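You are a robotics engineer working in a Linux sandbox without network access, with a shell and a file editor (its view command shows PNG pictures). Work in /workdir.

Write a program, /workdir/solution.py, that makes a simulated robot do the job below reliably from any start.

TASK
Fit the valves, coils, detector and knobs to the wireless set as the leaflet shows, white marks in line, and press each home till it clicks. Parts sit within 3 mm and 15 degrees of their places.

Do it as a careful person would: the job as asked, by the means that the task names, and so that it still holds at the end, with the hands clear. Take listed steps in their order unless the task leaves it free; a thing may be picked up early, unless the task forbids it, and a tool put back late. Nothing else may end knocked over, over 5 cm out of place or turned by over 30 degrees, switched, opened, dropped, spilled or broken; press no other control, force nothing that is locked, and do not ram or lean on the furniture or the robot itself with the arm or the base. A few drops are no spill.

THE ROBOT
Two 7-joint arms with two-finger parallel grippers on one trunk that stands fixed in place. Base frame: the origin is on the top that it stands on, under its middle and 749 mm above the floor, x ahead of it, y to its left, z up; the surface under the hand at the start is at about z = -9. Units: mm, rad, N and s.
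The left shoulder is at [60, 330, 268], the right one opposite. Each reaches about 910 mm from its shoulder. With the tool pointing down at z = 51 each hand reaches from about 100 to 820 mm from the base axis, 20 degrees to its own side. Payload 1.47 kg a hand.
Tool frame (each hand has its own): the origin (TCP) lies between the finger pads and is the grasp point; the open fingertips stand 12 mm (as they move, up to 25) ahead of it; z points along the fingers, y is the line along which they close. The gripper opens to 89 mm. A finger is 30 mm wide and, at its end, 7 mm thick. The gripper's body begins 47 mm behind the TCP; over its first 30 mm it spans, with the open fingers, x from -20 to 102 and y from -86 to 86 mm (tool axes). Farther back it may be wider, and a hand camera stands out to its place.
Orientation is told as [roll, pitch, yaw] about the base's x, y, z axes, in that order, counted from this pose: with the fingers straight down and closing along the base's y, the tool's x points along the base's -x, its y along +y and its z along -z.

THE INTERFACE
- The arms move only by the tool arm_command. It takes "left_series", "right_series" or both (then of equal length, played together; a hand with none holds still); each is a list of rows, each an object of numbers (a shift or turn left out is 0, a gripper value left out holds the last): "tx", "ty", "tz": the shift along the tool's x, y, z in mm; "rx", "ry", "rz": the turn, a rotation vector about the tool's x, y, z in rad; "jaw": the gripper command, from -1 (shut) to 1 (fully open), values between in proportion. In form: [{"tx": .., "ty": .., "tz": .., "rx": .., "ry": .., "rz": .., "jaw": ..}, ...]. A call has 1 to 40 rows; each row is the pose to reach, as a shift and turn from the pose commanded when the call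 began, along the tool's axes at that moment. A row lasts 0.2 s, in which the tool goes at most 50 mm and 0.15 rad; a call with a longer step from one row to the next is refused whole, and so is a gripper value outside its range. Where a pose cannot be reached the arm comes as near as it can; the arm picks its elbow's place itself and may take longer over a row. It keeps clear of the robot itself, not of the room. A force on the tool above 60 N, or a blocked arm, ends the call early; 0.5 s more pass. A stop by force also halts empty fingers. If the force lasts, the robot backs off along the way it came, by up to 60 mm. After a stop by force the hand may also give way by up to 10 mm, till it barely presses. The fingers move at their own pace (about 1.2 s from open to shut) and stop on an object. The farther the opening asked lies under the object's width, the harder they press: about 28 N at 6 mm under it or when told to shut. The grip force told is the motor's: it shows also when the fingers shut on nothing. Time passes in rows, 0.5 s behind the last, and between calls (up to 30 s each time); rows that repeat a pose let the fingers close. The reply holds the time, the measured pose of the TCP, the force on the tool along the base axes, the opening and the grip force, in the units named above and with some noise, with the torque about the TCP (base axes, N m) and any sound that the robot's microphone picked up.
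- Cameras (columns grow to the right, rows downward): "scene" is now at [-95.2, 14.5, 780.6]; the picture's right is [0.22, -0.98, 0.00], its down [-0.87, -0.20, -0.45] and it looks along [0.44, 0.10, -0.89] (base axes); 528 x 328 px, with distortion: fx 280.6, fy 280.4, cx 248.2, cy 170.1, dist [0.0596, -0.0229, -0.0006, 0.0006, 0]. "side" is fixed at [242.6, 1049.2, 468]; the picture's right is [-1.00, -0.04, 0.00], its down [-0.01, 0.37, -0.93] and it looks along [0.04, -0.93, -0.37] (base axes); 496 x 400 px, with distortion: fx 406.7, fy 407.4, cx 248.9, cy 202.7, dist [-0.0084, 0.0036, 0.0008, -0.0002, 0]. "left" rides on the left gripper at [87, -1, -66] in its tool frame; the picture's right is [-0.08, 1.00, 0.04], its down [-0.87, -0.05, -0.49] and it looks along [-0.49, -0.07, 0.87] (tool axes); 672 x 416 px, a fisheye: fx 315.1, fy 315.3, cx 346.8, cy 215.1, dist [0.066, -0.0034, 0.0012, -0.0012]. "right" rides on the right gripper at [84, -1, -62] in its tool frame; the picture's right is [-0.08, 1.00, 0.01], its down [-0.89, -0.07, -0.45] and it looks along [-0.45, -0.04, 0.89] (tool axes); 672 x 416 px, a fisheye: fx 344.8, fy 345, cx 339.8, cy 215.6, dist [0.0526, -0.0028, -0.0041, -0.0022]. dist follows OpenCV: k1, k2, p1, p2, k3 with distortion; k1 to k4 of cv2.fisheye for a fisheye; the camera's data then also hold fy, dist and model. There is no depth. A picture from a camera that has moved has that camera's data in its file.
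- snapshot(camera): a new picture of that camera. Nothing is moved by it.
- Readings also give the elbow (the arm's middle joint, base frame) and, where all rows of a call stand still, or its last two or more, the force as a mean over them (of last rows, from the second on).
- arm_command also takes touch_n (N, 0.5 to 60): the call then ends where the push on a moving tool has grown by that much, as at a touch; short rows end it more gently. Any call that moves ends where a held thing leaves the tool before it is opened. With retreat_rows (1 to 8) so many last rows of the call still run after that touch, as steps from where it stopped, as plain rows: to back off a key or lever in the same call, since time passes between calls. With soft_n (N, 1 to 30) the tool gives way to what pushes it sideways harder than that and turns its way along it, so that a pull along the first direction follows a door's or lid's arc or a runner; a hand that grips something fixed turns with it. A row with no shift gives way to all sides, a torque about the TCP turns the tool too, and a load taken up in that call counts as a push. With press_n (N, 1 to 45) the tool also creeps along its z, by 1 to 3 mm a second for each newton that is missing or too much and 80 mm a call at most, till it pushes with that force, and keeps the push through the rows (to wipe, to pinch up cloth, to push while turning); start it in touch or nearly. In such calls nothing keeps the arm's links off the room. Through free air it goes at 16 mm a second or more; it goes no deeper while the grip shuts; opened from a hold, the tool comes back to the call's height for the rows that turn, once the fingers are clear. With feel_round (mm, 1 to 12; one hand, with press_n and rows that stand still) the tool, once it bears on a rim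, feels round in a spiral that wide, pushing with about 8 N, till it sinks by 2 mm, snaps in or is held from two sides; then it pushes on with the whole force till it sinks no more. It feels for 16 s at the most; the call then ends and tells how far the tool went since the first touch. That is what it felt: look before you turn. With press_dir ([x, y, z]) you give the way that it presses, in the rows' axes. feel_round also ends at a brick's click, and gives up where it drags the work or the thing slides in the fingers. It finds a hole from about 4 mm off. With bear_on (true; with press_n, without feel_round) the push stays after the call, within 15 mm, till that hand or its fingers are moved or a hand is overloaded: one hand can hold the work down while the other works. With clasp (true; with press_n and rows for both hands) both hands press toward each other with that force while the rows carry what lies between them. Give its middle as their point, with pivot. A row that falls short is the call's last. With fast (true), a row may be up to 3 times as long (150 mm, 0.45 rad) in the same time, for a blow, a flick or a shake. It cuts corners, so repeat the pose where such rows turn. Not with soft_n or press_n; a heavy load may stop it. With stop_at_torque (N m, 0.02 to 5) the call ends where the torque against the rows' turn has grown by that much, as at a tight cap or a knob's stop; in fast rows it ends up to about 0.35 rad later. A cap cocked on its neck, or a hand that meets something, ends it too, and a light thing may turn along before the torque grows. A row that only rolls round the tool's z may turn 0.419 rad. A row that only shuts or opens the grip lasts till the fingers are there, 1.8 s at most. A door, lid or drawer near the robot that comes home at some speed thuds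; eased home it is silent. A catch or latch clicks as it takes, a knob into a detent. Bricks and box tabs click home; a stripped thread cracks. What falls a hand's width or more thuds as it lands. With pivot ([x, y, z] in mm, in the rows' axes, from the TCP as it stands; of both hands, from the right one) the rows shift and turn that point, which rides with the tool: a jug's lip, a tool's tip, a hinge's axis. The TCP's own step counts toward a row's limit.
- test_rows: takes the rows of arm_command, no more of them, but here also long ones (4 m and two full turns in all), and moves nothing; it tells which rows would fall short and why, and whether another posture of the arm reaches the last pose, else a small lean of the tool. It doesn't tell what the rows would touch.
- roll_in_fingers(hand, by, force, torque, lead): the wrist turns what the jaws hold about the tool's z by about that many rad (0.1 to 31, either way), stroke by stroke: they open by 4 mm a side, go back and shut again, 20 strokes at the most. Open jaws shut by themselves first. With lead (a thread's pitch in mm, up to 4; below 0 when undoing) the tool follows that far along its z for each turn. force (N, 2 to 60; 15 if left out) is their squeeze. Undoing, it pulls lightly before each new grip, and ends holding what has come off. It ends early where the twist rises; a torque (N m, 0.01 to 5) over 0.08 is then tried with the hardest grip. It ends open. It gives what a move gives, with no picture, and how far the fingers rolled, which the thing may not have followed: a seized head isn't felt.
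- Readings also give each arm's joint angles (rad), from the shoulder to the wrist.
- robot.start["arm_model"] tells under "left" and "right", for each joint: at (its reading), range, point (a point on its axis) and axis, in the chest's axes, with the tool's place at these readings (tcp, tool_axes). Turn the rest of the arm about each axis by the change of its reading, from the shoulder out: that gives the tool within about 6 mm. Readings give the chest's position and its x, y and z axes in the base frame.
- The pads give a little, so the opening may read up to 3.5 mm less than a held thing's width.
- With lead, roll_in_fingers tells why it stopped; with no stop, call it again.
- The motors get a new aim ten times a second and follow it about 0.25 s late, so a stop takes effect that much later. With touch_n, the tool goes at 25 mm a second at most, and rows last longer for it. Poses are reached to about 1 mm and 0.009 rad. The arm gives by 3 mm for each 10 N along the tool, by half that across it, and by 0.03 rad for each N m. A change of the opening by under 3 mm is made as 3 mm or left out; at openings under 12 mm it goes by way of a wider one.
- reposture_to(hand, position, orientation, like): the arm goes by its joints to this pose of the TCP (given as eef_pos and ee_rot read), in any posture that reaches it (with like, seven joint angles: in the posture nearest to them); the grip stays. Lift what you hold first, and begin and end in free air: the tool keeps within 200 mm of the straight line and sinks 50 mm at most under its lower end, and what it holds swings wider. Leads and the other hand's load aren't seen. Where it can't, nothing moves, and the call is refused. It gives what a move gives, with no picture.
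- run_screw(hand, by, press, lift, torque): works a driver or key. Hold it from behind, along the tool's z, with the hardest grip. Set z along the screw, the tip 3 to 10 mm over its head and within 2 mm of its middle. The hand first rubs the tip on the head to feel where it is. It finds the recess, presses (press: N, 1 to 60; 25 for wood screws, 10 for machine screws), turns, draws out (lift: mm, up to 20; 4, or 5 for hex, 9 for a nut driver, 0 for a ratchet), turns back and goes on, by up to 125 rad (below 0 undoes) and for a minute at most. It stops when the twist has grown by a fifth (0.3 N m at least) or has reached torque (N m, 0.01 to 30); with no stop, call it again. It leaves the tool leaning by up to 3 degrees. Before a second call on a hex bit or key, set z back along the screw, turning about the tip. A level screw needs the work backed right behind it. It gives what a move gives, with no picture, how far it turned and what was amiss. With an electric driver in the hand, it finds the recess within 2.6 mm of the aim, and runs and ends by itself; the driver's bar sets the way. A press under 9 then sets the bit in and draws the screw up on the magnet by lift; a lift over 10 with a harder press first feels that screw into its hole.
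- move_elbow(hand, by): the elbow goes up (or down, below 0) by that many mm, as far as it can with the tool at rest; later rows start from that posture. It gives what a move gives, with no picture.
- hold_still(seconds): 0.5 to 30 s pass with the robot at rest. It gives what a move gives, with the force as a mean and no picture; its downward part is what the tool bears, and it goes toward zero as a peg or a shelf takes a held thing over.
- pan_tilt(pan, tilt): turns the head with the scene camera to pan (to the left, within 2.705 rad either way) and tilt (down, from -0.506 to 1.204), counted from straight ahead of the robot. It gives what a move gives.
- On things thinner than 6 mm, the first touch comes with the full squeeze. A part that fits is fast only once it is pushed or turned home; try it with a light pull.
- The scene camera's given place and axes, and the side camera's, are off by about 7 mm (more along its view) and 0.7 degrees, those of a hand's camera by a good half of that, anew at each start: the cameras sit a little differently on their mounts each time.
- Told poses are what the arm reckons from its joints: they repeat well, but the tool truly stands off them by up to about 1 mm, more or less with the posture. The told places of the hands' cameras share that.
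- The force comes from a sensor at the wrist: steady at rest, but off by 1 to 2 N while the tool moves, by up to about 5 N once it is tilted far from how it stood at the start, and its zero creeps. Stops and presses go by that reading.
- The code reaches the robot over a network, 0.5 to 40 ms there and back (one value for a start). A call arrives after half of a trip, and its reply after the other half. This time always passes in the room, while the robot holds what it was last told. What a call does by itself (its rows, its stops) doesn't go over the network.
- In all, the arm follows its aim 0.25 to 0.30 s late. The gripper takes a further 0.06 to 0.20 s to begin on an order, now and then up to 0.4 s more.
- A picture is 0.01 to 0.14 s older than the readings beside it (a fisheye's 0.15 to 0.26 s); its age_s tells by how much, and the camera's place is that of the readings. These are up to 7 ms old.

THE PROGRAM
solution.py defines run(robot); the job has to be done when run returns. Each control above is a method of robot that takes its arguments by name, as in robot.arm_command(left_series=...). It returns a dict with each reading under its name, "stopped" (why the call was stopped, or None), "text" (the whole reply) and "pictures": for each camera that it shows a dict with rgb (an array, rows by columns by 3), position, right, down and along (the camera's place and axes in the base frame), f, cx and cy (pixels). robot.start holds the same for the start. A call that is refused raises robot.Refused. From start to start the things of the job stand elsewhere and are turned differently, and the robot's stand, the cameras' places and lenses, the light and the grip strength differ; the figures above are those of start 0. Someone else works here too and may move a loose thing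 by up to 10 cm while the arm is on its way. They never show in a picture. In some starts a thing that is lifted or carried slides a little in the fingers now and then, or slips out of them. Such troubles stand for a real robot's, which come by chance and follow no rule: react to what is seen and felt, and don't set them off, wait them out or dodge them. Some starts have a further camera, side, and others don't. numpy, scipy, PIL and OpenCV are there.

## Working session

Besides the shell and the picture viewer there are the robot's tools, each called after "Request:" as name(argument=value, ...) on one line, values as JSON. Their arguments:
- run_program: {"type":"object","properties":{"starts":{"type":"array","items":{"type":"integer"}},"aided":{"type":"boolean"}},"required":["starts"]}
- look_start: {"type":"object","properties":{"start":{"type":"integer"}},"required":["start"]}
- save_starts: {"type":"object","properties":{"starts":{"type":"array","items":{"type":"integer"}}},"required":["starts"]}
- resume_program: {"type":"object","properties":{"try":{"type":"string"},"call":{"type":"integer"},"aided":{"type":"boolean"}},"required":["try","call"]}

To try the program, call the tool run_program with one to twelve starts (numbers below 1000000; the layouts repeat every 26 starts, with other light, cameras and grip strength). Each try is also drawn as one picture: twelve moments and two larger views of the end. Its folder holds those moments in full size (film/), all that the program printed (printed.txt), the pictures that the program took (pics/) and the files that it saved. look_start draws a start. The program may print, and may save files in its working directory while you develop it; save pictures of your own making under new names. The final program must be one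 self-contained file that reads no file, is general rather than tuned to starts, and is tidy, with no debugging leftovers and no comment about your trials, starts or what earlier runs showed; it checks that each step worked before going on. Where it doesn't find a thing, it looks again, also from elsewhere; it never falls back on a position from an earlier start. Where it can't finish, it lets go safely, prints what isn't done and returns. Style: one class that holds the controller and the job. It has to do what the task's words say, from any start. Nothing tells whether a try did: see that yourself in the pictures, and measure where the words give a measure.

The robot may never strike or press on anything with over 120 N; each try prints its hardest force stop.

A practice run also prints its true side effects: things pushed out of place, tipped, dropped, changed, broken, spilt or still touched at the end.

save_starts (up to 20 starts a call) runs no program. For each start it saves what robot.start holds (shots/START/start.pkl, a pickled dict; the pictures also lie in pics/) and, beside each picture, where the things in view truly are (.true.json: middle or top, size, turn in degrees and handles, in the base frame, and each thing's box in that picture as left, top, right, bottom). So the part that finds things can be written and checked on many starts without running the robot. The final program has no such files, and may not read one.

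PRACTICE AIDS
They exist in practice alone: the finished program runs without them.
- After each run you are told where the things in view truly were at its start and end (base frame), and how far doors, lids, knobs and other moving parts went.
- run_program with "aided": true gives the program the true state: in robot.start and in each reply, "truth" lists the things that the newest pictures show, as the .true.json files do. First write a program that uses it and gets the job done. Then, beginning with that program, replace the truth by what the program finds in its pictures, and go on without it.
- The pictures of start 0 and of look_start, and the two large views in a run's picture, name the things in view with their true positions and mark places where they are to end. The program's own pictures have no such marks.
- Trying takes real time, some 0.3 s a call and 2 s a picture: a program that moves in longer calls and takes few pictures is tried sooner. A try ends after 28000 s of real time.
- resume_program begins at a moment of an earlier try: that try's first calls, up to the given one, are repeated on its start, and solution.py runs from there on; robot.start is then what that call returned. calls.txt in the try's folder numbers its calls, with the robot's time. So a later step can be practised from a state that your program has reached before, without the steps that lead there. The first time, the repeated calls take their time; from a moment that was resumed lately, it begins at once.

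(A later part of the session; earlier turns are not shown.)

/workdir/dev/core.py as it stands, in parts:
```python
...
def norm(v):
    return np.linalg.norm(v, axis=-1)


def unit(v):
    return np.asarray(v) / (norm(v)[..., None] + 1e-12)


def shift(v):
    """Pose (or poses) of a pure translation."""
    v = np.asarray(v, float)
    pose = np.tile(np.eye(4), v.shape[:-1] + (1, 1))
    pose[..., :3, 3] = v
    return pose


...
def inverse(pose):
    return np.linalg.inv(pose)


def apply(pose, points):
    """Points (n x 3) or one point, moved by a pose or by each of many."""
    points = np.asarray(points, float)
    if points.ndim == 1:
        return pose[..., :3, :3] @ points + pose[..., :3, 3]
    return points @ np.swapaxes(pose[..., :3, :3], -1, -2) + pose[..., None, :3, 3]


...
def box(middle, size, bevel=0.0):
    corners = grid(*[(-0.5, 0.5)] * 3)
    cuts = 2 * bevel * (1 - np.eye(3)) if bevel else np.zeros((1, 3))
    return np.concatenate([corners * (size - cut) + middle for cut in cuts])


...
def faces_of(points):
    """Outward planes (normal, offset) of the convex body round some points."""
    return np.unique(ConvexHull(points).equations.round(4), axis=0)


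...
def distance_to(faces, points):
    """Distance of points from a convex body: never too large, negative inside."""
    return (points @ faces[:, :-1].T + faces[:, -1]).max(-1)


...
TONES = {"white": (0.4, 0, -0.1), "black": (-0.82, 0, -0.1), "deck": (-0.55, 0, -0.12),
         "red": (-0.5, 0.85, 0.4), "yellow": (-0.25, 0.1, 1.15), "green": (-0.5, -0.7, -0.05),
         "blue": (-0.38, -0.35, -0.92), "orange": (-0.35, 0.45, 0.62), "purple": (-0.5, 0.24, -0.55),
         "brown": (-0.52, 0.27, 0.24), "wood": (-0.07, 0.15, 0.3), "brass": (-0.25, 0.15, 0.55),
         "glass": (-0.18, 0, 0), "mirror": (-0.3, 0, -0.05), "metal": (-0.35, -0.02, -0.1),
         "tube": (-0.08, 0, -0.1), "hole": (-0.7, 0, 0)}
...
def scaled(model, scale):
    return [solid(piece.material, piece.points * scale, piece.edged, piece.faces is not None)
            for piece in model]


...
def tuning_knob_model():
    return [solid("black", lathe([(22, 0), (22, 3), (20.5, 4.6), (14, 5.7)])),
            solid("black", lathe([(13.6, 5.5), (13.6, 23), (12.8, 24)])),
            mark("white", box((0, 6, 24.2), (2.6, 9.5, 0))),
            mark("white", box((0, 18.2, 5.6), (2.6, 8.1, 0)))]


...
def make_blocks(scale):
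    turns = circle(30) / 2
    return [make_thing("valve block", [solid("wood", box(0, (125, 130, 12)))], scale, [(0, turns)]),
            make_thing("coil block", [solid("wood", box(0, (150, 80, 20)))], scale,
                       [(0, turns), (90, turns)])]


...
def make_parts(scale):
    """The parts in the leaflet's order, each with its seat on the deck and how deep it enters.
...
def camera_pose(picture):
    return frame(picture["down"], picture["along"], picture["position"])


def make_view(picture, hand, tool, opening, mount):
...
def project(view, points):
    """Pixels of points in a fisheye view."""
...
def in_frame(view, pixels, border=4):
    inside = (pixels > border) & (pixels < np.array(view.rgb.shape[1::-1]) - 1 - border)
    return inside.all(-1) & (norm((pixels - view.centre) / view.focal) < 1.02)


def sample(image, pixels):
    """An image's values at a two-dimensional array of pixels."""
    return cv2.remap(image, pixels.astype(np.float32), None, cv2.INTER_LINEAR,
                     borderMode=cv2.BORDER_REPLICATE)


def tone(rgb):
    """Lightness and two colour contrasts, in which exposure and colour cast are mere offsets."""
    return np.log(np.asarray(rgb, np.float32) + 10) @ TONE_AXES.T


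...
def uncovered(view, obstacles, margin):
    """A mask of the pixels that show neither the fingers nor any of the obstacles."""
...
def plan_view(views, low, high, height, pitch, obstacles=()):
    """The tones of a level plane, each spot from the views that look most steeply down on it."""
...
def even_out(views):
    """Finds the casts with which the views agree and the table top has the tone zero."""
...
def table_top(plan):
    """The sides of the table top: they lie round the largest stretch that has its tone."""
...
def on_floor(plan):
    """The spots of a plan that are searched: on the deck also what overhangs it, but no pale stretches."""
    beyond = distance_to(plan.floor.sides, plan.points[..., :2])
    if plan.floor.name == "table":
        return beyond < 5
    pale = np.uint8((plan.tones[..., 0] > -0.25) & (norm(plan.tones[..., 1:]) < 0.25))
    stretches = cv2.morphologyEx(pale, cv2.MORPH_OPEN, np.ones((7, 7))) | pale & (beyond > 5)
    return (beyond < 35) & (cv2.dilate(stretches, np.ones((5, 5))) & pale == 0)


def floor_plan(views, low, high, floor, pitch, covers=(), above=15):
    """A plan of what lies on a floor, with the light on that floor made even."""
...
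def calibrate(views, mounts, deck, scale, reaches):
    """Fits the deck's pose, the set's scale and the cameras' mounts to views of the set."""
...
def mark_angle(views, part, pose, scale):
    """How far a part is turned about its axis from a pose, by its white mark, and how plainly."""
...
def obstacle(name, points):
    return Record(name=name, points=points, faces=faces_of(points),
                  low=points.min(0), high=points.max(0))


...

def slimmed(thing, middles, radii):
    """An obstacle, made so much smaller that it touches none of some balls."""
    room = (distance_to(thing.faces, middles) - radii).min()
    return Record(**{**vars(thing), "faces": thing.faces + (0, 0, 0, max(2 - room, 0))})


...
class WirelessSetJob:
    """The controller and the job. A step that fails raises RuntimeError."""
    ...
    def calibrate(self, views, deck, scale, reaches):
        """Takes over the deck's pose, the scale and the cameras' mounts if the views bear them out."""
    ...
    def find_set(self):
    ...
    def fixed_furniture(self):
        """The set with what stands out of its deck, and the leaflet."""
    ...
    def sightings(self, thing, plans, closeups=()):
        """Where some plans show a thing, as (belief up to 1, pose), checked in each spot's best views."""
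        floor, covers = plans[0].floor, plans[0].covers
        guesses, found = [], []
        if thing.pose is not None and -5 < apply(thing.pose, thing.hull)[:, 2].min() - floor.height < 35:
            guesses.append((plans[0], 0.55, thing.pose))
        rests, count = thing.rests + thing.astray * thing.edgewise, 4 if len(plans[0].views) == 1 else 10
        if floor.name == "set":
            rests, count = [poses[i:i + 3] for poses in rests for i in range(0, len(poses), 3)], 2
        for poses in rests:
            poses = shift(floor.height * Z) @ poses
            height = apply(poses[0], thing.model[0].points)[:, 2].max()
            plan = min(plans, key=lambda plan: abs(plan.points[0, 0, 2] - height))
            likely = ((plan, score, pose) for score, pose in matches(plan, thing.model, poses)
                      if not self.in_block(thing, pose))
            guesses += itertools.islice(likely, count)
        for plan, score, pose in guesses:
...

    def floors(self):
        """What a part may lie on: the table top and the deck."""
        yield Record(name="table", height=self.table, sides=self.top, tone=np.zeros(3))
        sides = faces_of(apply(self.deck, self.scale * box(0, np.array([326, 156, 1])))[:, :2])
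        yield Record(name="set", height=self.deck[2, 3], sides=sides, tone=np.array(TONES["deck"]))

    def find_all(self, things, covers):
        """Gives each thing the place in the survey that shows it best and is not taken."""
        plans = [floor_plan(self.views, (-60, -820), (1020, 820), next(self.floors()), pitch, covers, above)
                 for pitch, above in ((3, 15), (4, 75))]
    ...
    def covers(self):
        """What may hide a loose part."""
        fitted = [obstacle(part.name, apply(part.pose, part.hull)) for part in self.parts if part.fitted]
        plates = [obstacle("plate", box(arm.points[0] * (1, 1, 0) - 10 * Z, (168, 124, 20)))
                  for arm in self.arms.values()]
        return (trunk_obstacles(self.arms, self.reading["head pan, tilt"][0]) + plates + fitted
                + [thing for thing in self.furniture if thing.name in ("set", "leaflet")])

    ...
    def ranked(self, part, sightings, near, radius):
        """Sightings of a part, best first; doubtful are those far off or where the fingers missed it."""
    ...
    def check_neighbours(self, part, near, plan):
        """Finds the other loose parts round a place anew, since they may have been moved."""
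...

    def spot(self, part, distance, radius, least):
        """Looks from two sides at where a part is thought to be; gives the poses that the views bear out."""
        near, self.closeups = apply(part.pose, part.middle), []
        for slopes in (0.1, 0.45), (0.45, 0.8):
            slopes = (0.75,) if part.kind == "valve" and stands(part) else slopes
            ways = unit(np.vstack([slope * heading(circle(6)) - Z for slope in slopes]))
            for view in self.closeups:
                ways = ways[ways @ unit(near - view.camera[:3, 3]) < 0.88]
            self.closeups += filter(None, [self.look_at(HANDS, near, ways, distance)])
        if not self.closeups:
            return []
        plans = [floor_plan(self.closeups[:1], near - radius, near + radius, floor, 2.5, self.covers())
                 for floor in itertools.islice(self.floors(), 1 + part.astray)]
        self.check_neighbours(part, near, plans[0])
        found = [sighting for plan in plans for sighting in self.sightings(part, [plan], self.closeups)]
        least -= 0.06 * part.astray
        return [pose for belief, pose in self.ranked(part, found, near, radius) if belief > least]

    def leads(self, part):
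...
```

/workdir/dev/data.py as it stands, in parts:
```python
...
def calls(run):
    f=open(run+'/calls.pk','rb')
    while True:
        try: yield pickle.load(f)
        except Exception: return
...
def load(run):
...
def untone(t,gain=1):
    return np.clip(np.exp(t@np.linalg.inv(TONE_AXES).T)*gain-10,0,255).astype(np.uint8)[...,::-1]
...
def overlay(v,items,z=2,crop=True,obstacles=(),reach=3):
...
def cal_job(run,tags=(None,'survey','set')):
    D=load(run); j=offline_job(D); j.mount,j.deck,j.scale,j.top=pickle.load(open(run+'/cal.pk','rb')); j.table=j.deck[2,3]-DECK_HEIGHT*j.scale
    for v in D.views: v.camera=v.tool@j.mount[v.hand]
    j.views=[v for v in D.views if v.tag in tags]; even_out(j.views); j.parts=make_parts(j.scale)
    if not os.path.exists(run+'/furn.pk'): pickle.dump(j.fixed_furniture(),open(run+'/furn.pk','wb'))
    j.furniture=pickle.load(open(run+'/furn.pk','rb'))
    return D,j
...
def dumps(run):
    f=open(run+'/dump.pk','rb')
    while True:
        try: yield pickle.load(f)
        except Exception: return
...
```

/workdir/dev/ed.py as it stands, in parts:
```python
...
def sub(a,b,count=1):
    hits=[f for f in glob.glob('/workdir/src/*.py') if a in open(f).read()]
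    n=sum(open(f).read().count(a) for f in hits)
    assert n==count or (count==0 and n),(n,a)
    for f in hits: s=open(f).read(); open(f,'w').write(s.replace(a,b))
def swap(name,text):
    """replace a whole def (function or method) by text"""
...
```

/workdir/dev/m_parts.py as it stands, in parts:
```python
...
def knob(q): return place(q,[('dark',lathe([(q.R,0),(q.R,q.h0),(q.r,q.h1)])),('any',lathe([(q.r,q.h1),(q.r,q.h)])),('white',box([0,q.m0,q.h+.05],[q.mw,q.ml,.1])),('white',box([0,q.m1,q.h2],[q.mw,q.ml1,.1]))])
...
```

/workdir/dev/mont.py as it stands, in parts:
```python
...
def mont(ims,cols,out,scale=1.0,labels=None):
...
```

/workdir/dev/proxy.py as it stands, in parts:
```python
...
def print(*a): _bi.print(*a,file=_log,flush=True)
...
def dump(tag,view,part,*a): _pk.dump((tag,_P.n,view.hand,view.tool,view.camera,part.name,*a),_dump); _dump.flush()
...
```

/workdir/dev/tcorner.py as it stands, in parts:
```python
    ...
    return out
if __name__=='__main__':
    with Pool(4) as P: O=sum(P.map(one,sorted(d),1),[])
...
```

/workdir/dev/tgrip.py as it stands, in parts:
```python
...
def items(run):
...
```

```bash
cd /workdir/dev; cat mont.py; cat > tmp.py <<'E'
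import cv2,numpy as np
r='/workdir/runs/038_start487/pics/'
I=[cv2.imread(r+n+'.png') for n in ['234_left','237_left','252_left','255_left','258_left','261_left']]
cv2.imwrite('/workdir/v/a.png',np.vstack([np.hstack(I[i:i+2]) for i in (0,2,4)]))
E
python3 tmp.py
```

```text
import cv2,sys,numpy as np
def mont(ims,cols,out,scale=1.0,labels=None):
    ims=[cv2.imread(i) if isinstance(i,str) else i for i in ims]
    ims=[np.zeros((10,10,3),np.uint8) if i is None else i for i in ims]
    ims=[cv2.resize(i,None,fx=scale,fy=scale,interpolation=cv2.INTER_CUBIC if scale>1 else cv2.INTER_AREA) for i in ims]
    h=max(i.shape[0] for i in ims);w=max(i.shape[1] for i in ims)
    rows=(len(ims)+cols-1)//cols
    M=np.zeros((rows*h,cols*w,3),np.uint8)
    for k,i in enumerate(ims):
        if i.ndim==2: i=cv2.cvtColor(i,cv2.COLOR_GRAY2BGR)
        r,c=divmod(k,cols); M[r*h:r*h+i.shape[0],c*w:c*w+i.shape[1]]=i
        if labels: cv2.putText(M,str(labels[k]),(c*w+3,r*h+14),0,0.5,(0,255,255),1)
    cv2.imwrite(out,M)
```

View /workdir/v/a.png

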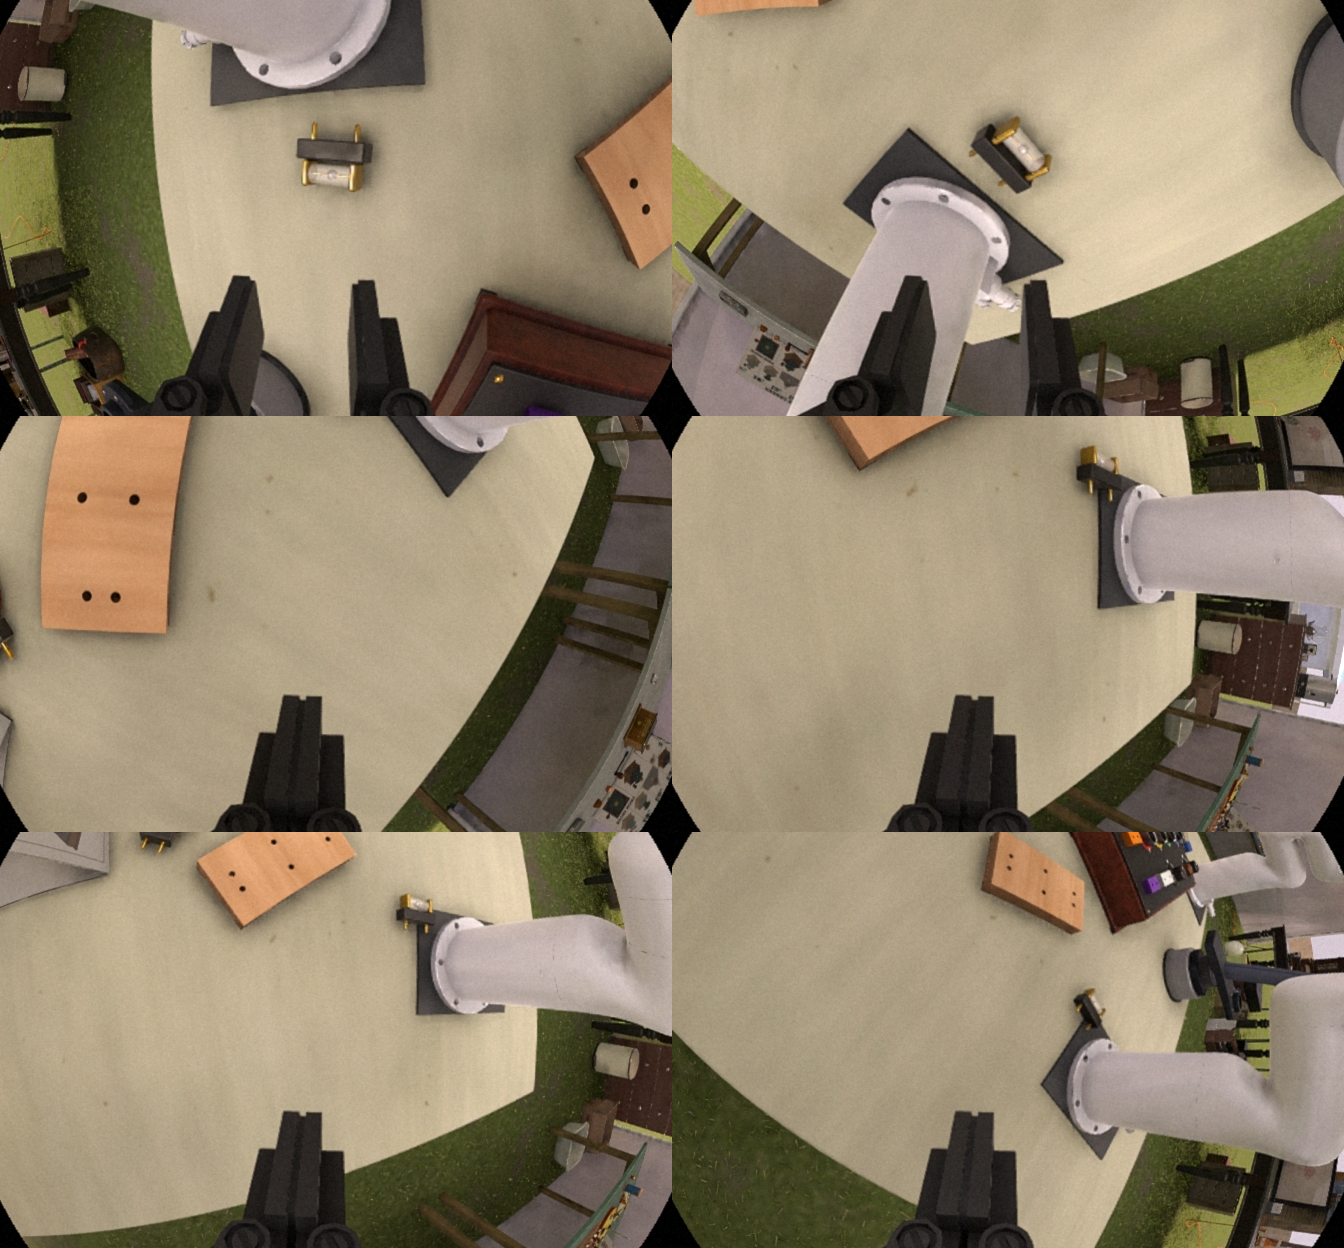

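Request:
save_starts(starts=[487])

```text
shots/487: start.pkl, pics/000_scene.true.json, pics/000_right.true.json, pics/000_left.true.json, pics/000_side.true.json
```

```bash
cd /workdir; ls runs/038_start487/pics | grep png | head -42 | tr '\n' ' '; cat dev/x_res.py; cat dev/x_run.py; cat dev/build.py; cat dev/ed.py
```

```text
000_left.png 000_right.png 000_scene.png 000_side.png 001_left.png 002_right.png 011_left.png 014_left.png 018_left.png 021_left.png 025_left.png 028_left.png 032_left.png 036_left.png 043_right.png 046_right.png 051_right.png 056_right.png 059_right.png 064_right.png 067_right.png 072_right.png 076_right.png 079_right.png 083_right.png 091_left.png 094_left.png 098_left.png 102_left.png 105_left.png 110_left.png 117_left.png 121_left.png 125_left.png 146_left.png 149_left.png 154_left.png 160_left.png 166_left.png 169_left.png 192_left.png 196_left.png def run(robot):
    global _P
    _P=Proxy(robot); j=WirelessSetJob(_P)
    try:
        j.table=-3; say(j.tool('left')[:3,3])
        say(j.rise('left',55,step=12),j.tool('left')[:3,3])
        say(j.rise('left',200),j.tool('left')[:3,3])
    except Exception: say(_tb.format_exc()[-900:])
def verdict(j):
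    _P.snapshot(camera='scene'); T=_P.last_truth
    S=[t for t in T if t['name']=='wireless set']
    if not S: return
    s=S[0]['size'][0]/350; D=shift([*S[0]['centre'][:2],S[0]['foot_top_z'][0]+66.5*s])@turn(deg(S[0]['yaw'])*Z); o=[]; ok=True
    for p in j.parts:
        m=apply(D@p.seat,p.middle); t=min([t for t in T if t['name']==p.name],key=lambda t:norm(m-t['centre']),default=None)
        if not t: o.append('?'); continue
        a=(t['yaw']-S[0]['yaw']+180)%360-180; d=norm(m-t['centre']); ok&=d<4 and (abs(a)<13 or not p.marked)
        o.append(f'{d:.0f}'+(f'/{a:.0f}' if p.marked else ''))
    say('VERDICT','OK' if ok else 'FAIL',*o)
def run(robot):
    global _P
    _P=Proxy(robot); j=WirelessSetJob(_P)
    try: j.run(); verdict(j)
    except Exception: say(_tb.format_exc()[-900:])
    say('real',round(_tm.time()-_P.t0),'cpu',round(_tm.process_time()))
import sys,glob
core=''.join(open(f).read() for f in sorted(glob.glob('/workdir/src/*.py')))
open('/workdir/dev/core.py','w').write(core)
if len(sys.argv)>1:
    if sys.argv[1]=='final': out=''.join(l for l in core.splitlines(True) if not l.rstrip().endswith('# DEV'))
    else: out=core+''.join('\n'+open('/workdir/dev/'+f).read() for f in sys.argv[1:])
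    open('/workdir/solution.py','w').write(out)
import glob
def sub(a,b,count=1):
    hits=[f for f in glob.glob('/workdir/src/*.py') if a in open(f).read()]
    n=sum(open(f).read().count(a) for f in hits)
    assert n==count or (count==0 and n),(n,a)
    for f in hits: s=open(f).read(); open(f,'w').write(s.replace(a,b))
def swap(name,text):
    """replace a whole def (function or method) by text"""
    import re
    ind='    ' if text.startswith('    ') or name.startswith('.') else ''; name=name.lstrip('.')
    for f in glob.glob('/workdir/src/*.py'):
        s=open(f).read(); m=re.search(r'^%sdef %s\(.*?(?=\n+(?:^%s\S|^\S|\Z))'%(ind,name,ind),s,re.S|re.M)
        if m:
            rest=s[m.end():]
            open(f,'w').write(s[:m.start()]+(text.rstrip('\n')+rest if text else rest.lstrip('\n'))); return
    raise KeyError(name)
```

```bash
cd /workdir/dev; cat > t487.py <<'E'
from data import *
import json
run='/workdir/runs/038_start487/pics/'
st=pickle.load(open('/workdir/shots/487/start.pkl','rb'))
def pic(n):
    p=json.load(open(run+n+'.json')); p={k:np.array(v) if isinstance(v,list) else v for k,v in p.items()}; p['rgb']=cv2.imread(run+n+'.png')[...,::-1]; return p
first={'left':pic('001_left'),'right':pic('002_right')}
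j=WirelessSetJob(Record(start=st,snapshot=lambda camera:{'pictures':first}))
N=sorted(f[:-4] for f in os.listdir(run) if f.endswith('png')); N.sort(key=lambda n:int(n.split('_')[0]))
def view(n,op=88.8):
    h=n.split('_')[1]; p=pic(n); v=make_view(p,h,camera_pose(p)@inverse(j.told_mount[h]),op,j.mount[h]); v.n=n
    if j.plan:
        pixels = project(v, j.plan.points[::3, ::3])
        bare = (j.plan.seen & (norm(j.plan.tones) < 0.1))[::3, ::3] & in_frame(v, pixels)
        bare &= sample(uncovered(v, j.furniture, 3), pixels) > 0.9
        if bare.any(): v.cast = np.median(tone(sample(v.rgb, pixels))[bare], 0)
    return v
def span(a,b): return [n for n in N if a<=int(n.split('_')[0])<=b]
f='/tmp/s487.pk'
if not os.path.exists(f):
    j.views=[view(n) for n in span(11,72)]; even_out(j.views)
    j.top = table_top(plan_view(j.views, (-50, -900), (1150, 900), j.table, 10)); print(j.find_set())
    j.views+=[view(n) for n in span(76,98)]; j.calibrate(j.views,j.deck,j.scale,(5,3,2,2)); even_out(j.views)
    j.furniture=j.fixed_furniture()
    for block in make_blocks(j.scale):
        j.find_all([block], j.covers() + j.furniture[-1:]); j.furniture.append(obstacle("block", apply(block.pose, block.hull)))
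    j.parts=make_parts(j.scale); j.find_all(j.parts,j.covers()); j.plan.views=j.plan.worth=None
    pickle.dump(({k:j.__dict__[k] for k in('mount','deck','scale','table','top','furniture','plan')},[p.pose for p in j.parts]),open(f,'wb'))
s,P=pickle.load(open(f,'rb')); j.__dict__.update(s); j.parts=make_parts(j.scale)
for p,q in zip(j.parts,P): p.pose=q
for p in j.parts[:3]: p.fitted=True; p.pose=j.deck@p.seat
part=j.parts[3]
def spot(names,near,radius=170):
    V=[view(n,0 if 'left' in n else 88.8) for n in names]; near=np.array(near,float); part.pose=shift(near-apply(P[3],part.middle))@P[3]; part.dbg2=[]
    plan=floor_plan(V[:1],near-radius,near+radius,next(j.floors()),2.5,j.covers())
    j.sightings(part,[plan],V); print(names)
    for sc,sh,pose in part.dbg2: print('  ',round(sc,2),round(sh,2),apply(pose,part.middle),round(np.degrees(np.arctan2(pose[1,0],pose[0,0]))),pose[2,:3])
    return V,plan
if __name__=='__main__':
    print(j.table,j.scale,apply(P[3],part.middle))
    for n in span(252,415):
        p=pic(n); c=p['position']; a=p['along']; print(n,c,(c-a*c[2]/a[2]).round())
    V,pl=spot(['258_left','261_left'],(250,362,5),300)
    V,pl2=spot(['258_left','261_left'],(148,276,5))
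    T=part.dbg2[0][2] if part.dbg2 else part.pose
    mont([untone(p.tones+tone([150,150,150]))[::-1,::-1] for p in (pl,pl2)]+[overlay(v,[(part.model,T)],z=3,obstacles=j.covers()) for v in V],2,'/workdir/v/a.png',2)
E
OMP_NUM_THREADS=1 python3 t487.py
```

```text
True
-3.1054465181957696 0.9327687495755443 [ 83.22 220.52   5.29]
252_left [295.2 281.9 199.1] [273. 382.   0.]
255_left [388.5 359.5 170.3] [252. 390.   0.]
258_left [392.1 359.4 309.2] [253. 407.   0.]
261_left [360.6 542.7 265.4] [221. 392.   0.]
265_left [187.  615.8 445.2] [147. 525.   0.]
268_left [477.  568.1 446. ] [478. 507.   0.]
271_left [700.  375.7 445.9] [700. 379.   0.]
274_left [454.2 248.9 445.5] [392. 249.   0.]
277_left [384.8   1.9 445.4] [384.  63.   0.]
280_left [353.  243.9 444.5] [256. 336.   0.]
284_left [194.2  42.1 445.5] [ 46. 139.   0.]
289_right [ 206.1 -593.6  445.1] [ 153. -428.    0.]
292_right [ 480.8 -475.8  445.1] [ 483. -416.    0.]
295_right [ 696.7 -290.1  445.1] [ 700. -283.    0.]
299_right [ 451.7 -155.2  445.3] [ 390. -153.    0.]
302_right [381.4  85.1 445. ] [377.  24.   0.]
305_right [ 299.5 -148.6  444.6] [ 249. -248.    0.]
308_right [190.9 -34.6 444.6] [ 47. -45.   0.]
314_left [229.6 578.7 444.9] [191. 460.   0.]
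317_left [520.8 505.3 444.6] [520. 442.   0.]
320_left [701.4 317.6 446. ] [745. 315.   0.]
323_left [497.6 184.9 445.7] [435. 185.   0.]
326_left [428.2 -61.7 445. ] [428.  -0.   0.]
329_left [332.  191.  444.1] [298. 270.   0.]
333_left [193.8  51.1 444.8] [95. 75.  0.]
340_right [ 212.8 -588.9  444.8] [ 197. -497.    0.]
345_right [ 525.  -538.6  445. ] [ 527. -479.    0.]
349_right [ 699.1 -346.6  444.8] [ 743. -347.    0.]
352_right [ 495. -219.  445.] [ 433. -218.    0.]
355_right [424.4  21.1 444.8] [422. -40.   0.]
358_right [ 343.7 -231.3  445.1] [ 294. -309.    0.]
361_right [191.  -53.6 445.2] [  93. -108.    0.]
364_right [507.4  51.3 201.1] [382.  52.   0.]
368_right [486.6 -65.  172.5] [388.  85.   0.]
376_left [486.1  18.  142.5] [422.  43.   0.]
383_left [484.3  17.6 140.9] [421.  42.   0.]
387_left [409.2 242.  148.8] [412. 297.   0.]
394_left [412.5 286.  218.4] [424. 336.   0.]
397_left [468.8 383.7 199.3] [403. 329.   0.]
402_left [415.1 352.  181.1] [411. 205.  -0.]
408_left [414.  353.1 180.5] [411. 205.   0.]
412_left [333.2  48.8 201.5] [ 83. 110.   0.]
415_left [334.2  49.1 158.7] [134.  96.   0.]
['258_left', '261_left']
   0.55 0.0 [250. 362.   5.] -4 [-0.  1. -0.]
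   0.59 0.17 [414.49 222.95   5.29] 5 [0. 1. 0.]
   0.56 0.12 [-23.79 548.42   5.29] 19 [-0.  1. -0.]
   0.54 0.21 [178.37 279.29   5.29] 82 [-0.  1. -0.]
   0.54 0.28 [ 30.9  566.33   5.29] -172 [0. 1. 0.]
   0.56 0.24 [173.28 279.93  25.34] 81 [0. 0. 1.]
   0.49 0.23 [171.25 272.35  33.93] -5 [-0.26 -0.26  0.93]
   0.48 0.31 [357.7  291.66  24.49] 136 [-0.3   0.07  0.95]
   0.44 0.31 [373.3  269.43  24.15] 132 [-0.15 -0.28  0.95]
['258_left', '261_left']
   0.55 0.91 [147.78 276.39   5.  ] -2 [-0.  1. -0.]
   0.52 0.24 [256.96 246.41   5.29] 36 [0. 1. 0.]
   0.48 0.27 [289.28 270.62   5.29] 37 [-0.  1.  0.]
   0.48 0.22 [178.48 279.25   5.29] 83 [-0.  1.  0.]
   0.32 0.13 [216.94 222.73   5.29] 21 [ 0.  1. -0.]
   0.5 0.16 [169.61 266.8   25.34] 23 [0. 0. 1.]
   0.36 0.04 [311.3  229.75  25.34] 13 [0. 0. 1.]
   0.35 0.19 [176.17 300.39  25.34] 78 [-0. -0.  1.]
   0.33 0.08 [242.96 212.44  25.34] 13 [-0.  0.  1.]
```

View /workdir/v/a.png

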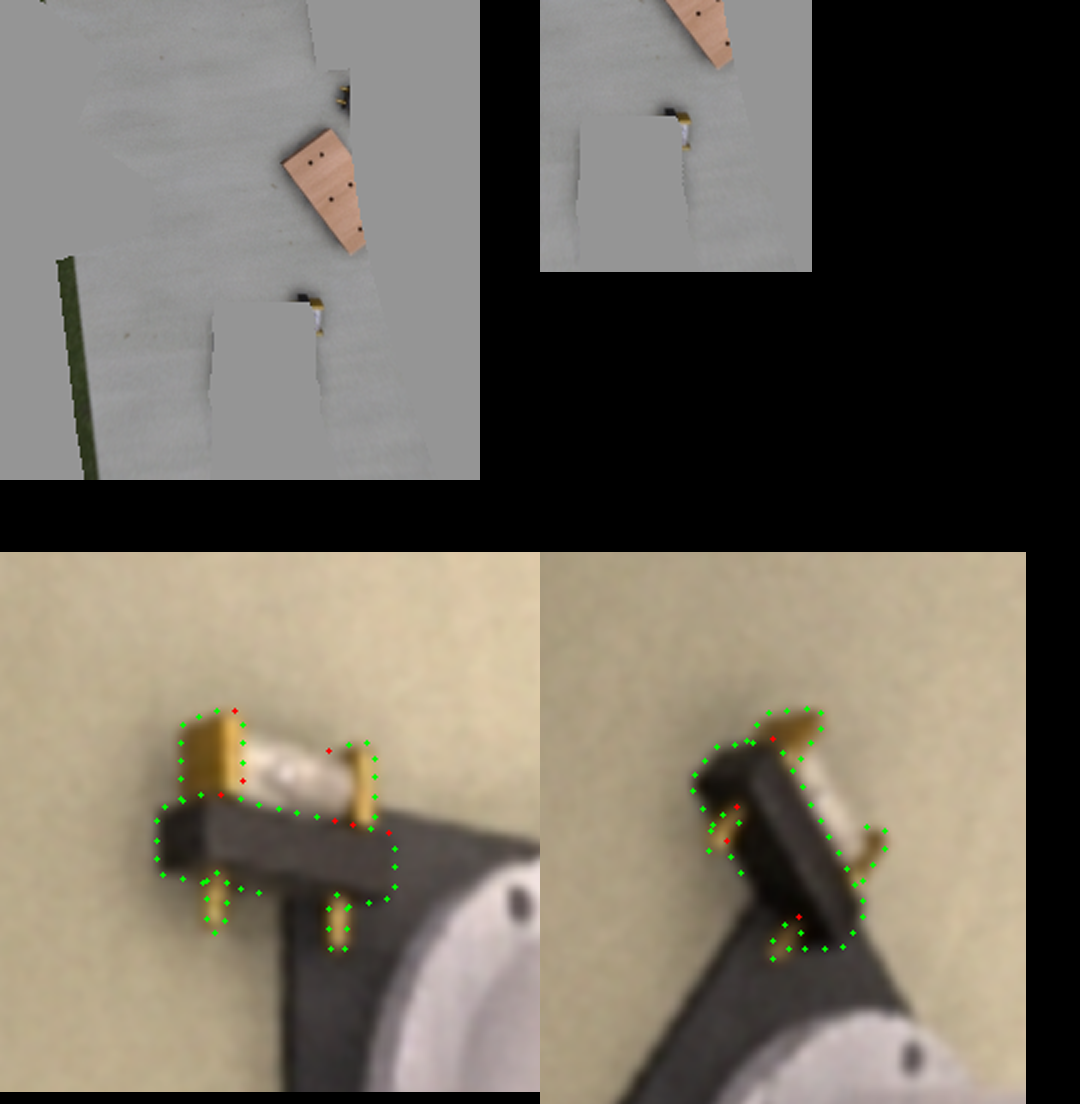

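```bash
cd /workdir/dev; cat > tmp.py <<'E'
from ed import *
swap('.floors','''    def floors(self):
        """What a part may lie on: the table top, the deck and the dark plates under the arms."""
        dark = np.array(TONES["deck"])
        yield Record(name="table", height=self.table, sides=self.top, tone=np.zeros(3))
        sides = faces_of(apply(self.deck, self.scale * box(0, np.array([326, 156, 1])))[:, :2])
        yield Record(name="set", height=self.deck[2, 3], sides=sides, tone=dark)
        for plate in plates(self.arms):
            yield Record(name="plate", height=self.table, sides=faces_of(plate.points[:, :2]), tone=dark)
''')
sub('''        plates = [obstacle("plate", box(arm.points[0] * (1, 1, 0) - 10 * Z, (168, 124, 20)))
                  for arm in self.arms.values()]
''','')
sub('''[0]) + plates + fitted''','''[0]) + plates(self.arms) + fitted''')
sub('''def slimmed(thing''','''def plates(arms):
    return [obstacle("plate", box(arm.points[0] * (1, 1, 0) - 10 * Z, (168, 124, 20)))
            for arm in arms.values()]


def slimmed(thing''')
sub('''        if floor.name == "set":
            rests, count''','''        if floor.name != "table":
            rests, count''')
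sub('''        plans = [floor_plan(self.closeups[:1], near - radius, near + radius, floor, 2.5, self.covers())
                 for floor in itertools.islice(self.floors(), 1 + part.astray)]
        self.check_neighbours(part, near, plans[0])
        found = [sighting for plan in plans for sighting in self.sightings(part, [plan], self.closeups)]
        least -= 0.06 * part.astray
        return [pose for belief, pose in self.ranked(part, found, near, radius) if belief > least]
''','''        found = self.ranked(part, self.search_floors(part, near, radius), near, radius)
        return [pose for belief, pose in found if belief > least - 0.06 * part.astray]
''')
sub('''    def spot(self, part''','''    def search_floors(self, part, near, radius):
        """Sightings in the closeups: on the table, on the deck if the part fell, on a plate if need be."""
        found = []
        for floor in self.floors():
            wanted = {"table": True, "set": part.astray, "plate": all(belief < 0.4 for belief, _ in found)}
            if wanted[floor.name] and distance_to(floor.sides, near[:2]) < radius:
                plan = floor_plan(self.closeups[:1], near - radius, near + radius, floor, 2.5, self.covers())
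                if floor.name == "table":
                    self.check_neighbours(part, near, plan)
                found += self.sightings(part, [plan], self.closeups)
        return found

    def spot(self, part''')
sub('on the deck also what overhangs it, but no pale stretches.','of a dark floor also what overhangs it, but no pale stretches.')
sub('The spots of a plan that are searched: of a','The spots of a plan to search: of a')
E
python3 tmp.py; python3 build.py; cat > tmp.py <<'E'
from t487 import *
def spot2(names,near,radius=170):
    V=j.closeups=[view(n,0 if 'left' in n else 88.8) for n in names]; near=np.array(near,float); part.pose=shift(near-apply(P[3],part.middle))@P[3]; part.dbg2=[]
    t=time.time(); F=j.search_floors(part,near,radius); print(names,time.time()-t); j.ranked(part,F,near,radius)
    for sc,sh,pose in sorted(part.dbg2,key=lambda d:-d[0]*d[1])[:4]: print('  ',round(sc,2),round(sh,2),apply(pose,part.middle),round(np.degrees(np.arctan2(pose[1,0],pose[0,0]))),pose[2,:3])
    pl=floor_plan(V[:1],np.array([-60,200]),np.array([240,460]),list(j.floors())[2],2.5,j.covers())
    return untone(pl.tones+tone([70,70,70]))[::-1,::-1]
I=[spot2(['258_left','261_left'],(250,362,5),300),spot2(['261_left','258_left'],(250,362,5),300),spot2(['255_left','261_left'],(200,300,5),170),spot2(['280_left','284_left'],(200,300,5),170),spot2(['284_left','329_left'],(200,300,5),170),spot2(['329_left','333_left'],(200,300,5),170)]
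mont(I,3,'/workdir/v/a.png',3)
E
OMP_NUM_THREADS=1 python3 tmp.py
```

```text
['258_left', '261_left'] 14.63800573348999
spot crystal detector [(np.float64(0.45), 133, np.float64(-0.0)), (np.float64(0.4), 133, np.float64(-0.0)), (np.float64(0.07), 150, np.float64(-0.0))]
   0.63 0.89 [148.05 276.58   5.29] -2 [-0.  1. -0.]
   0.58 0.89 [148.04 276.6    5.29] -2 [-0.  1. -0.]
   0.57 0.33 [147.54 252.66   5.29] 178 [ 0.  1. -0.]
   0.4 0.37 [160.16 298.9   24.06] 139 [0.21 0.95 0.23]
['261_left', '258_left'] 14.70661973953247
spot crystal detector [(np.float64(0.39), 133, np.float64(-0.0)), (np.float64(0.29), 133, np.float64(-0.0)), (np.float64(0.12), 113, np.float64(0.94))]
   0.56 0.89 [148.05 276.6    5.29] -2 [-0.  1. -0.]
   0.45 0.89 [148.04 276.6    5.29] -2 [-0.  1. -0.]
   0.56 0.38 [162.55 293.27  25.52] 165 [0.34 0.03 0.94]
   0.5 0.34 [147.07 252.12   5.29] 177 [ 0.  1. -0.]
['255_left', '261_left'] 14.26822543144226
spot crystal detector [(np.float64(0.49), 57, np.float64(-0.0)), (np.float64(0.49), 57, np.float64(-0.0)), (np.float64(0.23), 57, np.float64(-0.0))]
   0.68 0.85 [147.86 276.25   5.29] -2 [-0.  1. -0.]
   0.69 0.83 [147.85 276.27   5.29] -2 [-0.  1. -0.]
   0.36 0.87 [147.85 276.14   5.29] -1 [-0.  1. -0.]
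   0.56 0.31 [146.57 259.88   5.29] 153 [-0.  1. -0.]
['280_left', '284_left'] 12.381175994873047
spot crystal detector [(np.float64(0.26), 57, np.float64(0.0)), (np.float64(0.22), 57, np.float64(0.0)), (np.float64(0.14), 57, np.float64(0.9))]
   0.46 0.76 [148.2  275.93   5.29] -2 [0. 1. 0.]
   0.4 0.76 [148.24 275.94   5.29] -2 [0. 1. 0.]
   0.57 0.39 [161.72 265.82  29.45] 178 [ 0.08 -0.43  0.9 ]
   0.57 0.31 [164.95 272.37  25.34] 94 [-0. -0.  1.]
['284_left', '329_left'] 12.617844343185425
spot crystal detector [(np.float64(0.36), 57, np.float64(0.0)), (np.float64(0.33), 57, np.float64(0.0)), (np.float64(0.11), 55, np.float64(-0.0))]
   0.51 0.86 [148.16 275.89   5.29] -1 [0. 1. 0.]
   0.49 0.85 [148.18 275.92   5.29] -2 [0. 1. 0.]
   0.37 0.52 [148.15 282.94   5.29] 177 [-0.  1. -0.]
   0.56 0.32 [147.36 251.     5.29] 177 [-0.  1. -0.]
['329_left', '333_left'] 12.806151390075684
spot crystal detector [(np.float64(0.12), 60, np.float64(0.9)), (np.float64(0.11), 86, np.float64(-0.0)), (np.float64(0.11), 87, np.float64(-0.01))]
   0.47 0.5 [116.82 279.92   5.29] -9 [-0.  1. -0.]
   0.49 0.48 [116.06 278.29   5.31] -8 [-0.07  1.   -0.01]
   0.48 0.43 [161.93 263.79  33.01] 178 [ 0.07 -0.43  0.9 ]
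   0.52 0.34 [146.58 253.49   5.29] 174 [ 0.  1. -0.]
```

View /workdir/v/a.png

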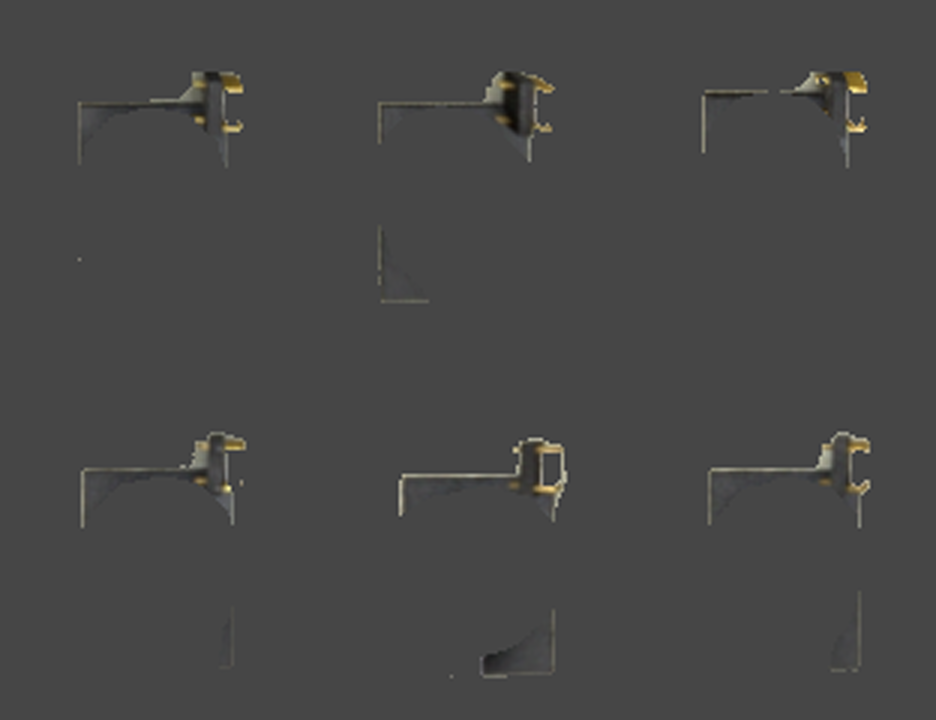

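```bash
cd /workdir/dev; cat > tmp.py <<'E'
from t487 import *
def f(a):
    names,op=a; V=[view(n,op) for n in names]; o=[]
    for q in [j.parts[i] for i in (0,2,3,4,5,6,7,9)]:
        keep=q.pose; q.pose=None; near=np.array([120,280,5.])
        pl=floor_plan(V[:1],near-170,near+170,list(j.floors())[2],2.5,j.covers() if not q.fitted else C)
        F=sorted(j.sightings(q,[pl],V),key=lambda s:-s[0]); q.pose=keep
        o.append((q.name[:8],round(float(F[0][0]),2),apply(F[0][1],q.middle).round().tolist()) if F else (q.name[:8],))
    return names,o
C=j.covers()
with Pool(2) as p:
    for r in p.imap(f,[(['234_left','237_left'],32),(['237_left','234_left'],32),(['258_left','261_left'],0),(['255_left','252_left'],0),(['192_left','196_left'],35),(['196_left','192_left'],35)]): print(*r)
E
OMP_NUM_THREADS=1 python3 tmp.py
```

```text
['234_left', '237_left'] [('tuning k', 0.12, [78.0, 236.0, 13.0]), ('small kn', 0.07, [89.0, 237.0, 12.0]), ('crystal ', 0.1, [83.0, 227.0, 5.0]), ('purple c',), ('orange c',), ('red valv',), ('yellow v',), ('blue val',)]
['237_left', '234_left'] [('tuning k', 0.11, [-23.0, 337.0, 8.0]), ('small kn',), ('crystal ', 0.13, [118.0, 370.0, 5.0]), ('purple c',), ('orange c',), ('red valv',), ('yellow v',), ('blue val',)]
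['258_left', '261_left'] [('tuning k', 0.1, [158.0, 335.0, 26.0]), ('small kn', 0.15, [160.0, 267.0, 8.0]), ('crystal ', 0.58, [148.0, 277.0, 5.0]), ('purple c',), ('orange c',), ('red valv',), ('yellow v',), ('blue val',)]
['255_left', '252_left'] [('tuning k', 0.09, [168.0, 298.0, 13.0]), ('small kn', 0.22, [172.0, 272.0, 8.0]), ('crystal ', 0.47, [148.0, 276.0, 5.0]), ('purple c',), ('orange c',), ('red valv',), ('yellow v',), ('blue val',)]
['192_left', '196_left'] [('tuning k', 0.07, [131.0, 365.0, 8.0]), ('small kn', 0.77, [148.0, 303.0, 8.0]), ('crystal ', 0.14, [134.0, 297.0, 16.0]), ('purple c',), ('orange c',), ('red valv', 0.13, [149.0, 307.0, 36.0]), ('yellow v',), ('blue val',)]
['196_left', '192_left'] [('tuning k', 0.16, [91.0, 225.0, 13.0]), ('small kn', 0.7, [148.0, 304.0, 8.0]), ('crystal ', 0.19, [131.0, 322.0, 8.0]), ('purple c',), ('orange c',), ('red valv', 0.19, [153.0, 299.0, 42.0]), ('yellow v',), ('blue val',)]
```

```bash
cd /workdir/dev; cat > tmp.py <<'E'
from data import *
def f(run):
    G={d[1]:d for d in dumps(run) if d[0]=='grip' and d[5]=='tuning knob'}; o=[]
    if not G: return o
    for i,(nm,kw,r) in enumerate(calls(run)):
        if isinstance(r,dict) and 'left_eef_pos' in r: last=r
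        if i in G:
            _,n,h,tool,cam,name,was,pose,deck,scale=G[i]
            if pose[2,2]<.9: continue
            p=dict(r['pictures'][h]); p['rgb']=cv2.imdecode(p['rgb'],1)
            v=make_view(p,h,tool,last[h+'_gripper_width'],inverse(tool)@cam)
            part=Record(kind='knob',model=scaled(tuning_knob_model(),scale)); m=apply(pose,12*Z)
            T=[t for t in r.get('truth') or [] if t['name']==name and norm(m-t['centre'])<15]
            if not T: continue
            err=(T[0]['yaw']-np.degrees(np.arctan2(pose[1,0],pose[0,0]))+180)%360-180
            a,pl=mark_angle([v],part,pose,scale); a=(np.degrees(a)+180)%360-180
            d=apply(inverse(pose),cam[:3,3])
            o.append((run[-12:],n,round(err,1),round(a),round(pl,2),round(np.degrees(np.arctan2(d[0],d[1]))),round(np.degrees(np.arcsin(unit(d)[2])))))
        if i>max(G): break
    return o
R=sorted(glob.glob('/workdir/runs/02[678]_*')+glob.glob('/workdir/runs/03[467]_*'))
with Pool(2) as p: A=sum(p.map(f,R),[])
pickle.dump(A,open('/tmp/knob.pk','wb'))
a=np.array([x[2:] for x in A]); print(len(a))
for lo,hi in ((-9,.1),(.1,.2),(.2,.3),(.3,.5),(.5,9)):
    s=(a[:,2]>=lo)&(a[:,2]<hi); e=abs(a[s,0]); e2=abs((a[s,0]-a[s,1]+180)%360-180)
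    if s.any(): print(lo,hi,s.sum(),np.percentile(e,(50,90,100)),np.percentile(e2,(50,90,100)))
for x in A:
    if abs(x[2])>4: print(x)
E
OMP_NUM_THREADS=1 python3 tmp.py
```

```text
393
-9 0.1 23 [ 1.    9.18 11.3 ] [ 57.9  154.72 165.6 ]
0.1 0.2 38 [ 1.15  5.9  11.1 ] [ 18.55  96.31 116.2 ]
0.2 0.3 47 [0.7 2.9 5.8] [  7.5   23.76 124.5 ]
0.3 0.5 108 [ 0.7  2.3 10.9] [ 3.45  7.36 19.7 ]
0.5 9 177 [ 0.6  2.  10.9] [ 2.5   5.58 13.2 ]
('026_start392', 166, np.float64(9.8), 8, np.float64(0.76), 89, 64)
('026_start392', 169, np.float64(9.8), 4, np.float64(0.73), 88, 52)
('026_start392', 213, np.float64(10.9), 4, np.float64(0.61), 88, 51)
('026_start392', 216, np.float64(10.8), 6, np.float64(0.61), 88, 51)
('026_start392', 251, np.float64(10.8), 6, np.float64(0.6), 88, 51)
('026_start392', 254, np.float64(10.8), 6, np.float64(0.61), 88, 51)
('026_start392', 295, np.float64(10.9), 4, np.float64(0.47), 88, 51)
('027_start419', 189, np.float64(-7.0), 2, np.float64(0.39), 86, 35)
('027_start419', 192, np.float64(-6.4), -78, np.float64(0.1), 86, 22)
('027_start419', 229, np.float64(-7.5), -34, np.float64(0.11), 87, 22)
('027_start419', 232, np.float64(-7.5), -34, np.float64(0.09), 87, 22)
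('028_start431', 151, np.float64(-5.5), -8, np.float64(0.19), -179, 31)
('028_start431', 154, np.float64(-5.5), -6, np.float64(0.24), -179, 31)
('036_start466', 152, np.float64(11.3), -42, np.float64(0.07), 86, 24)
('036_start466', 203, np.float64(9.6), -112, np.float64(0.04), 85, 24)
('036_start466', 206, np.float64(10.1), -90, np.float64(0.05), 85, 24)
('036_start466', 250, np.float64(11.1), 18, np.float64(0.11), 88, 29)
('036_start471', 163, np.float64(-5.9), -6, np.float64(0.17), -176, 41)
('036_start471', 166, np.float64(-5.9), -6, np.float64(0.18), -176, 41)
('037_start477', 153, np.float64(5.6), 4, np.float64(0.29), 176, 34)
('037_start477', 156, np.float64(5.6), 4, np.float64(0.31), 175, 34)
('037_start477', 243, np.float64(5.8), 4, np.float64(0.29), 175, 34)
('037_start477', 246, np.float64(5.8), 4, np.float64(0.3), 175, 34)
('037_start482', 141, np.float64(-5.3), -90, np.float64(0.08), 92, 20)
('037_start482', 144, np.float64(-5.3), -22, np.float64(0.12), 92, 20)
```

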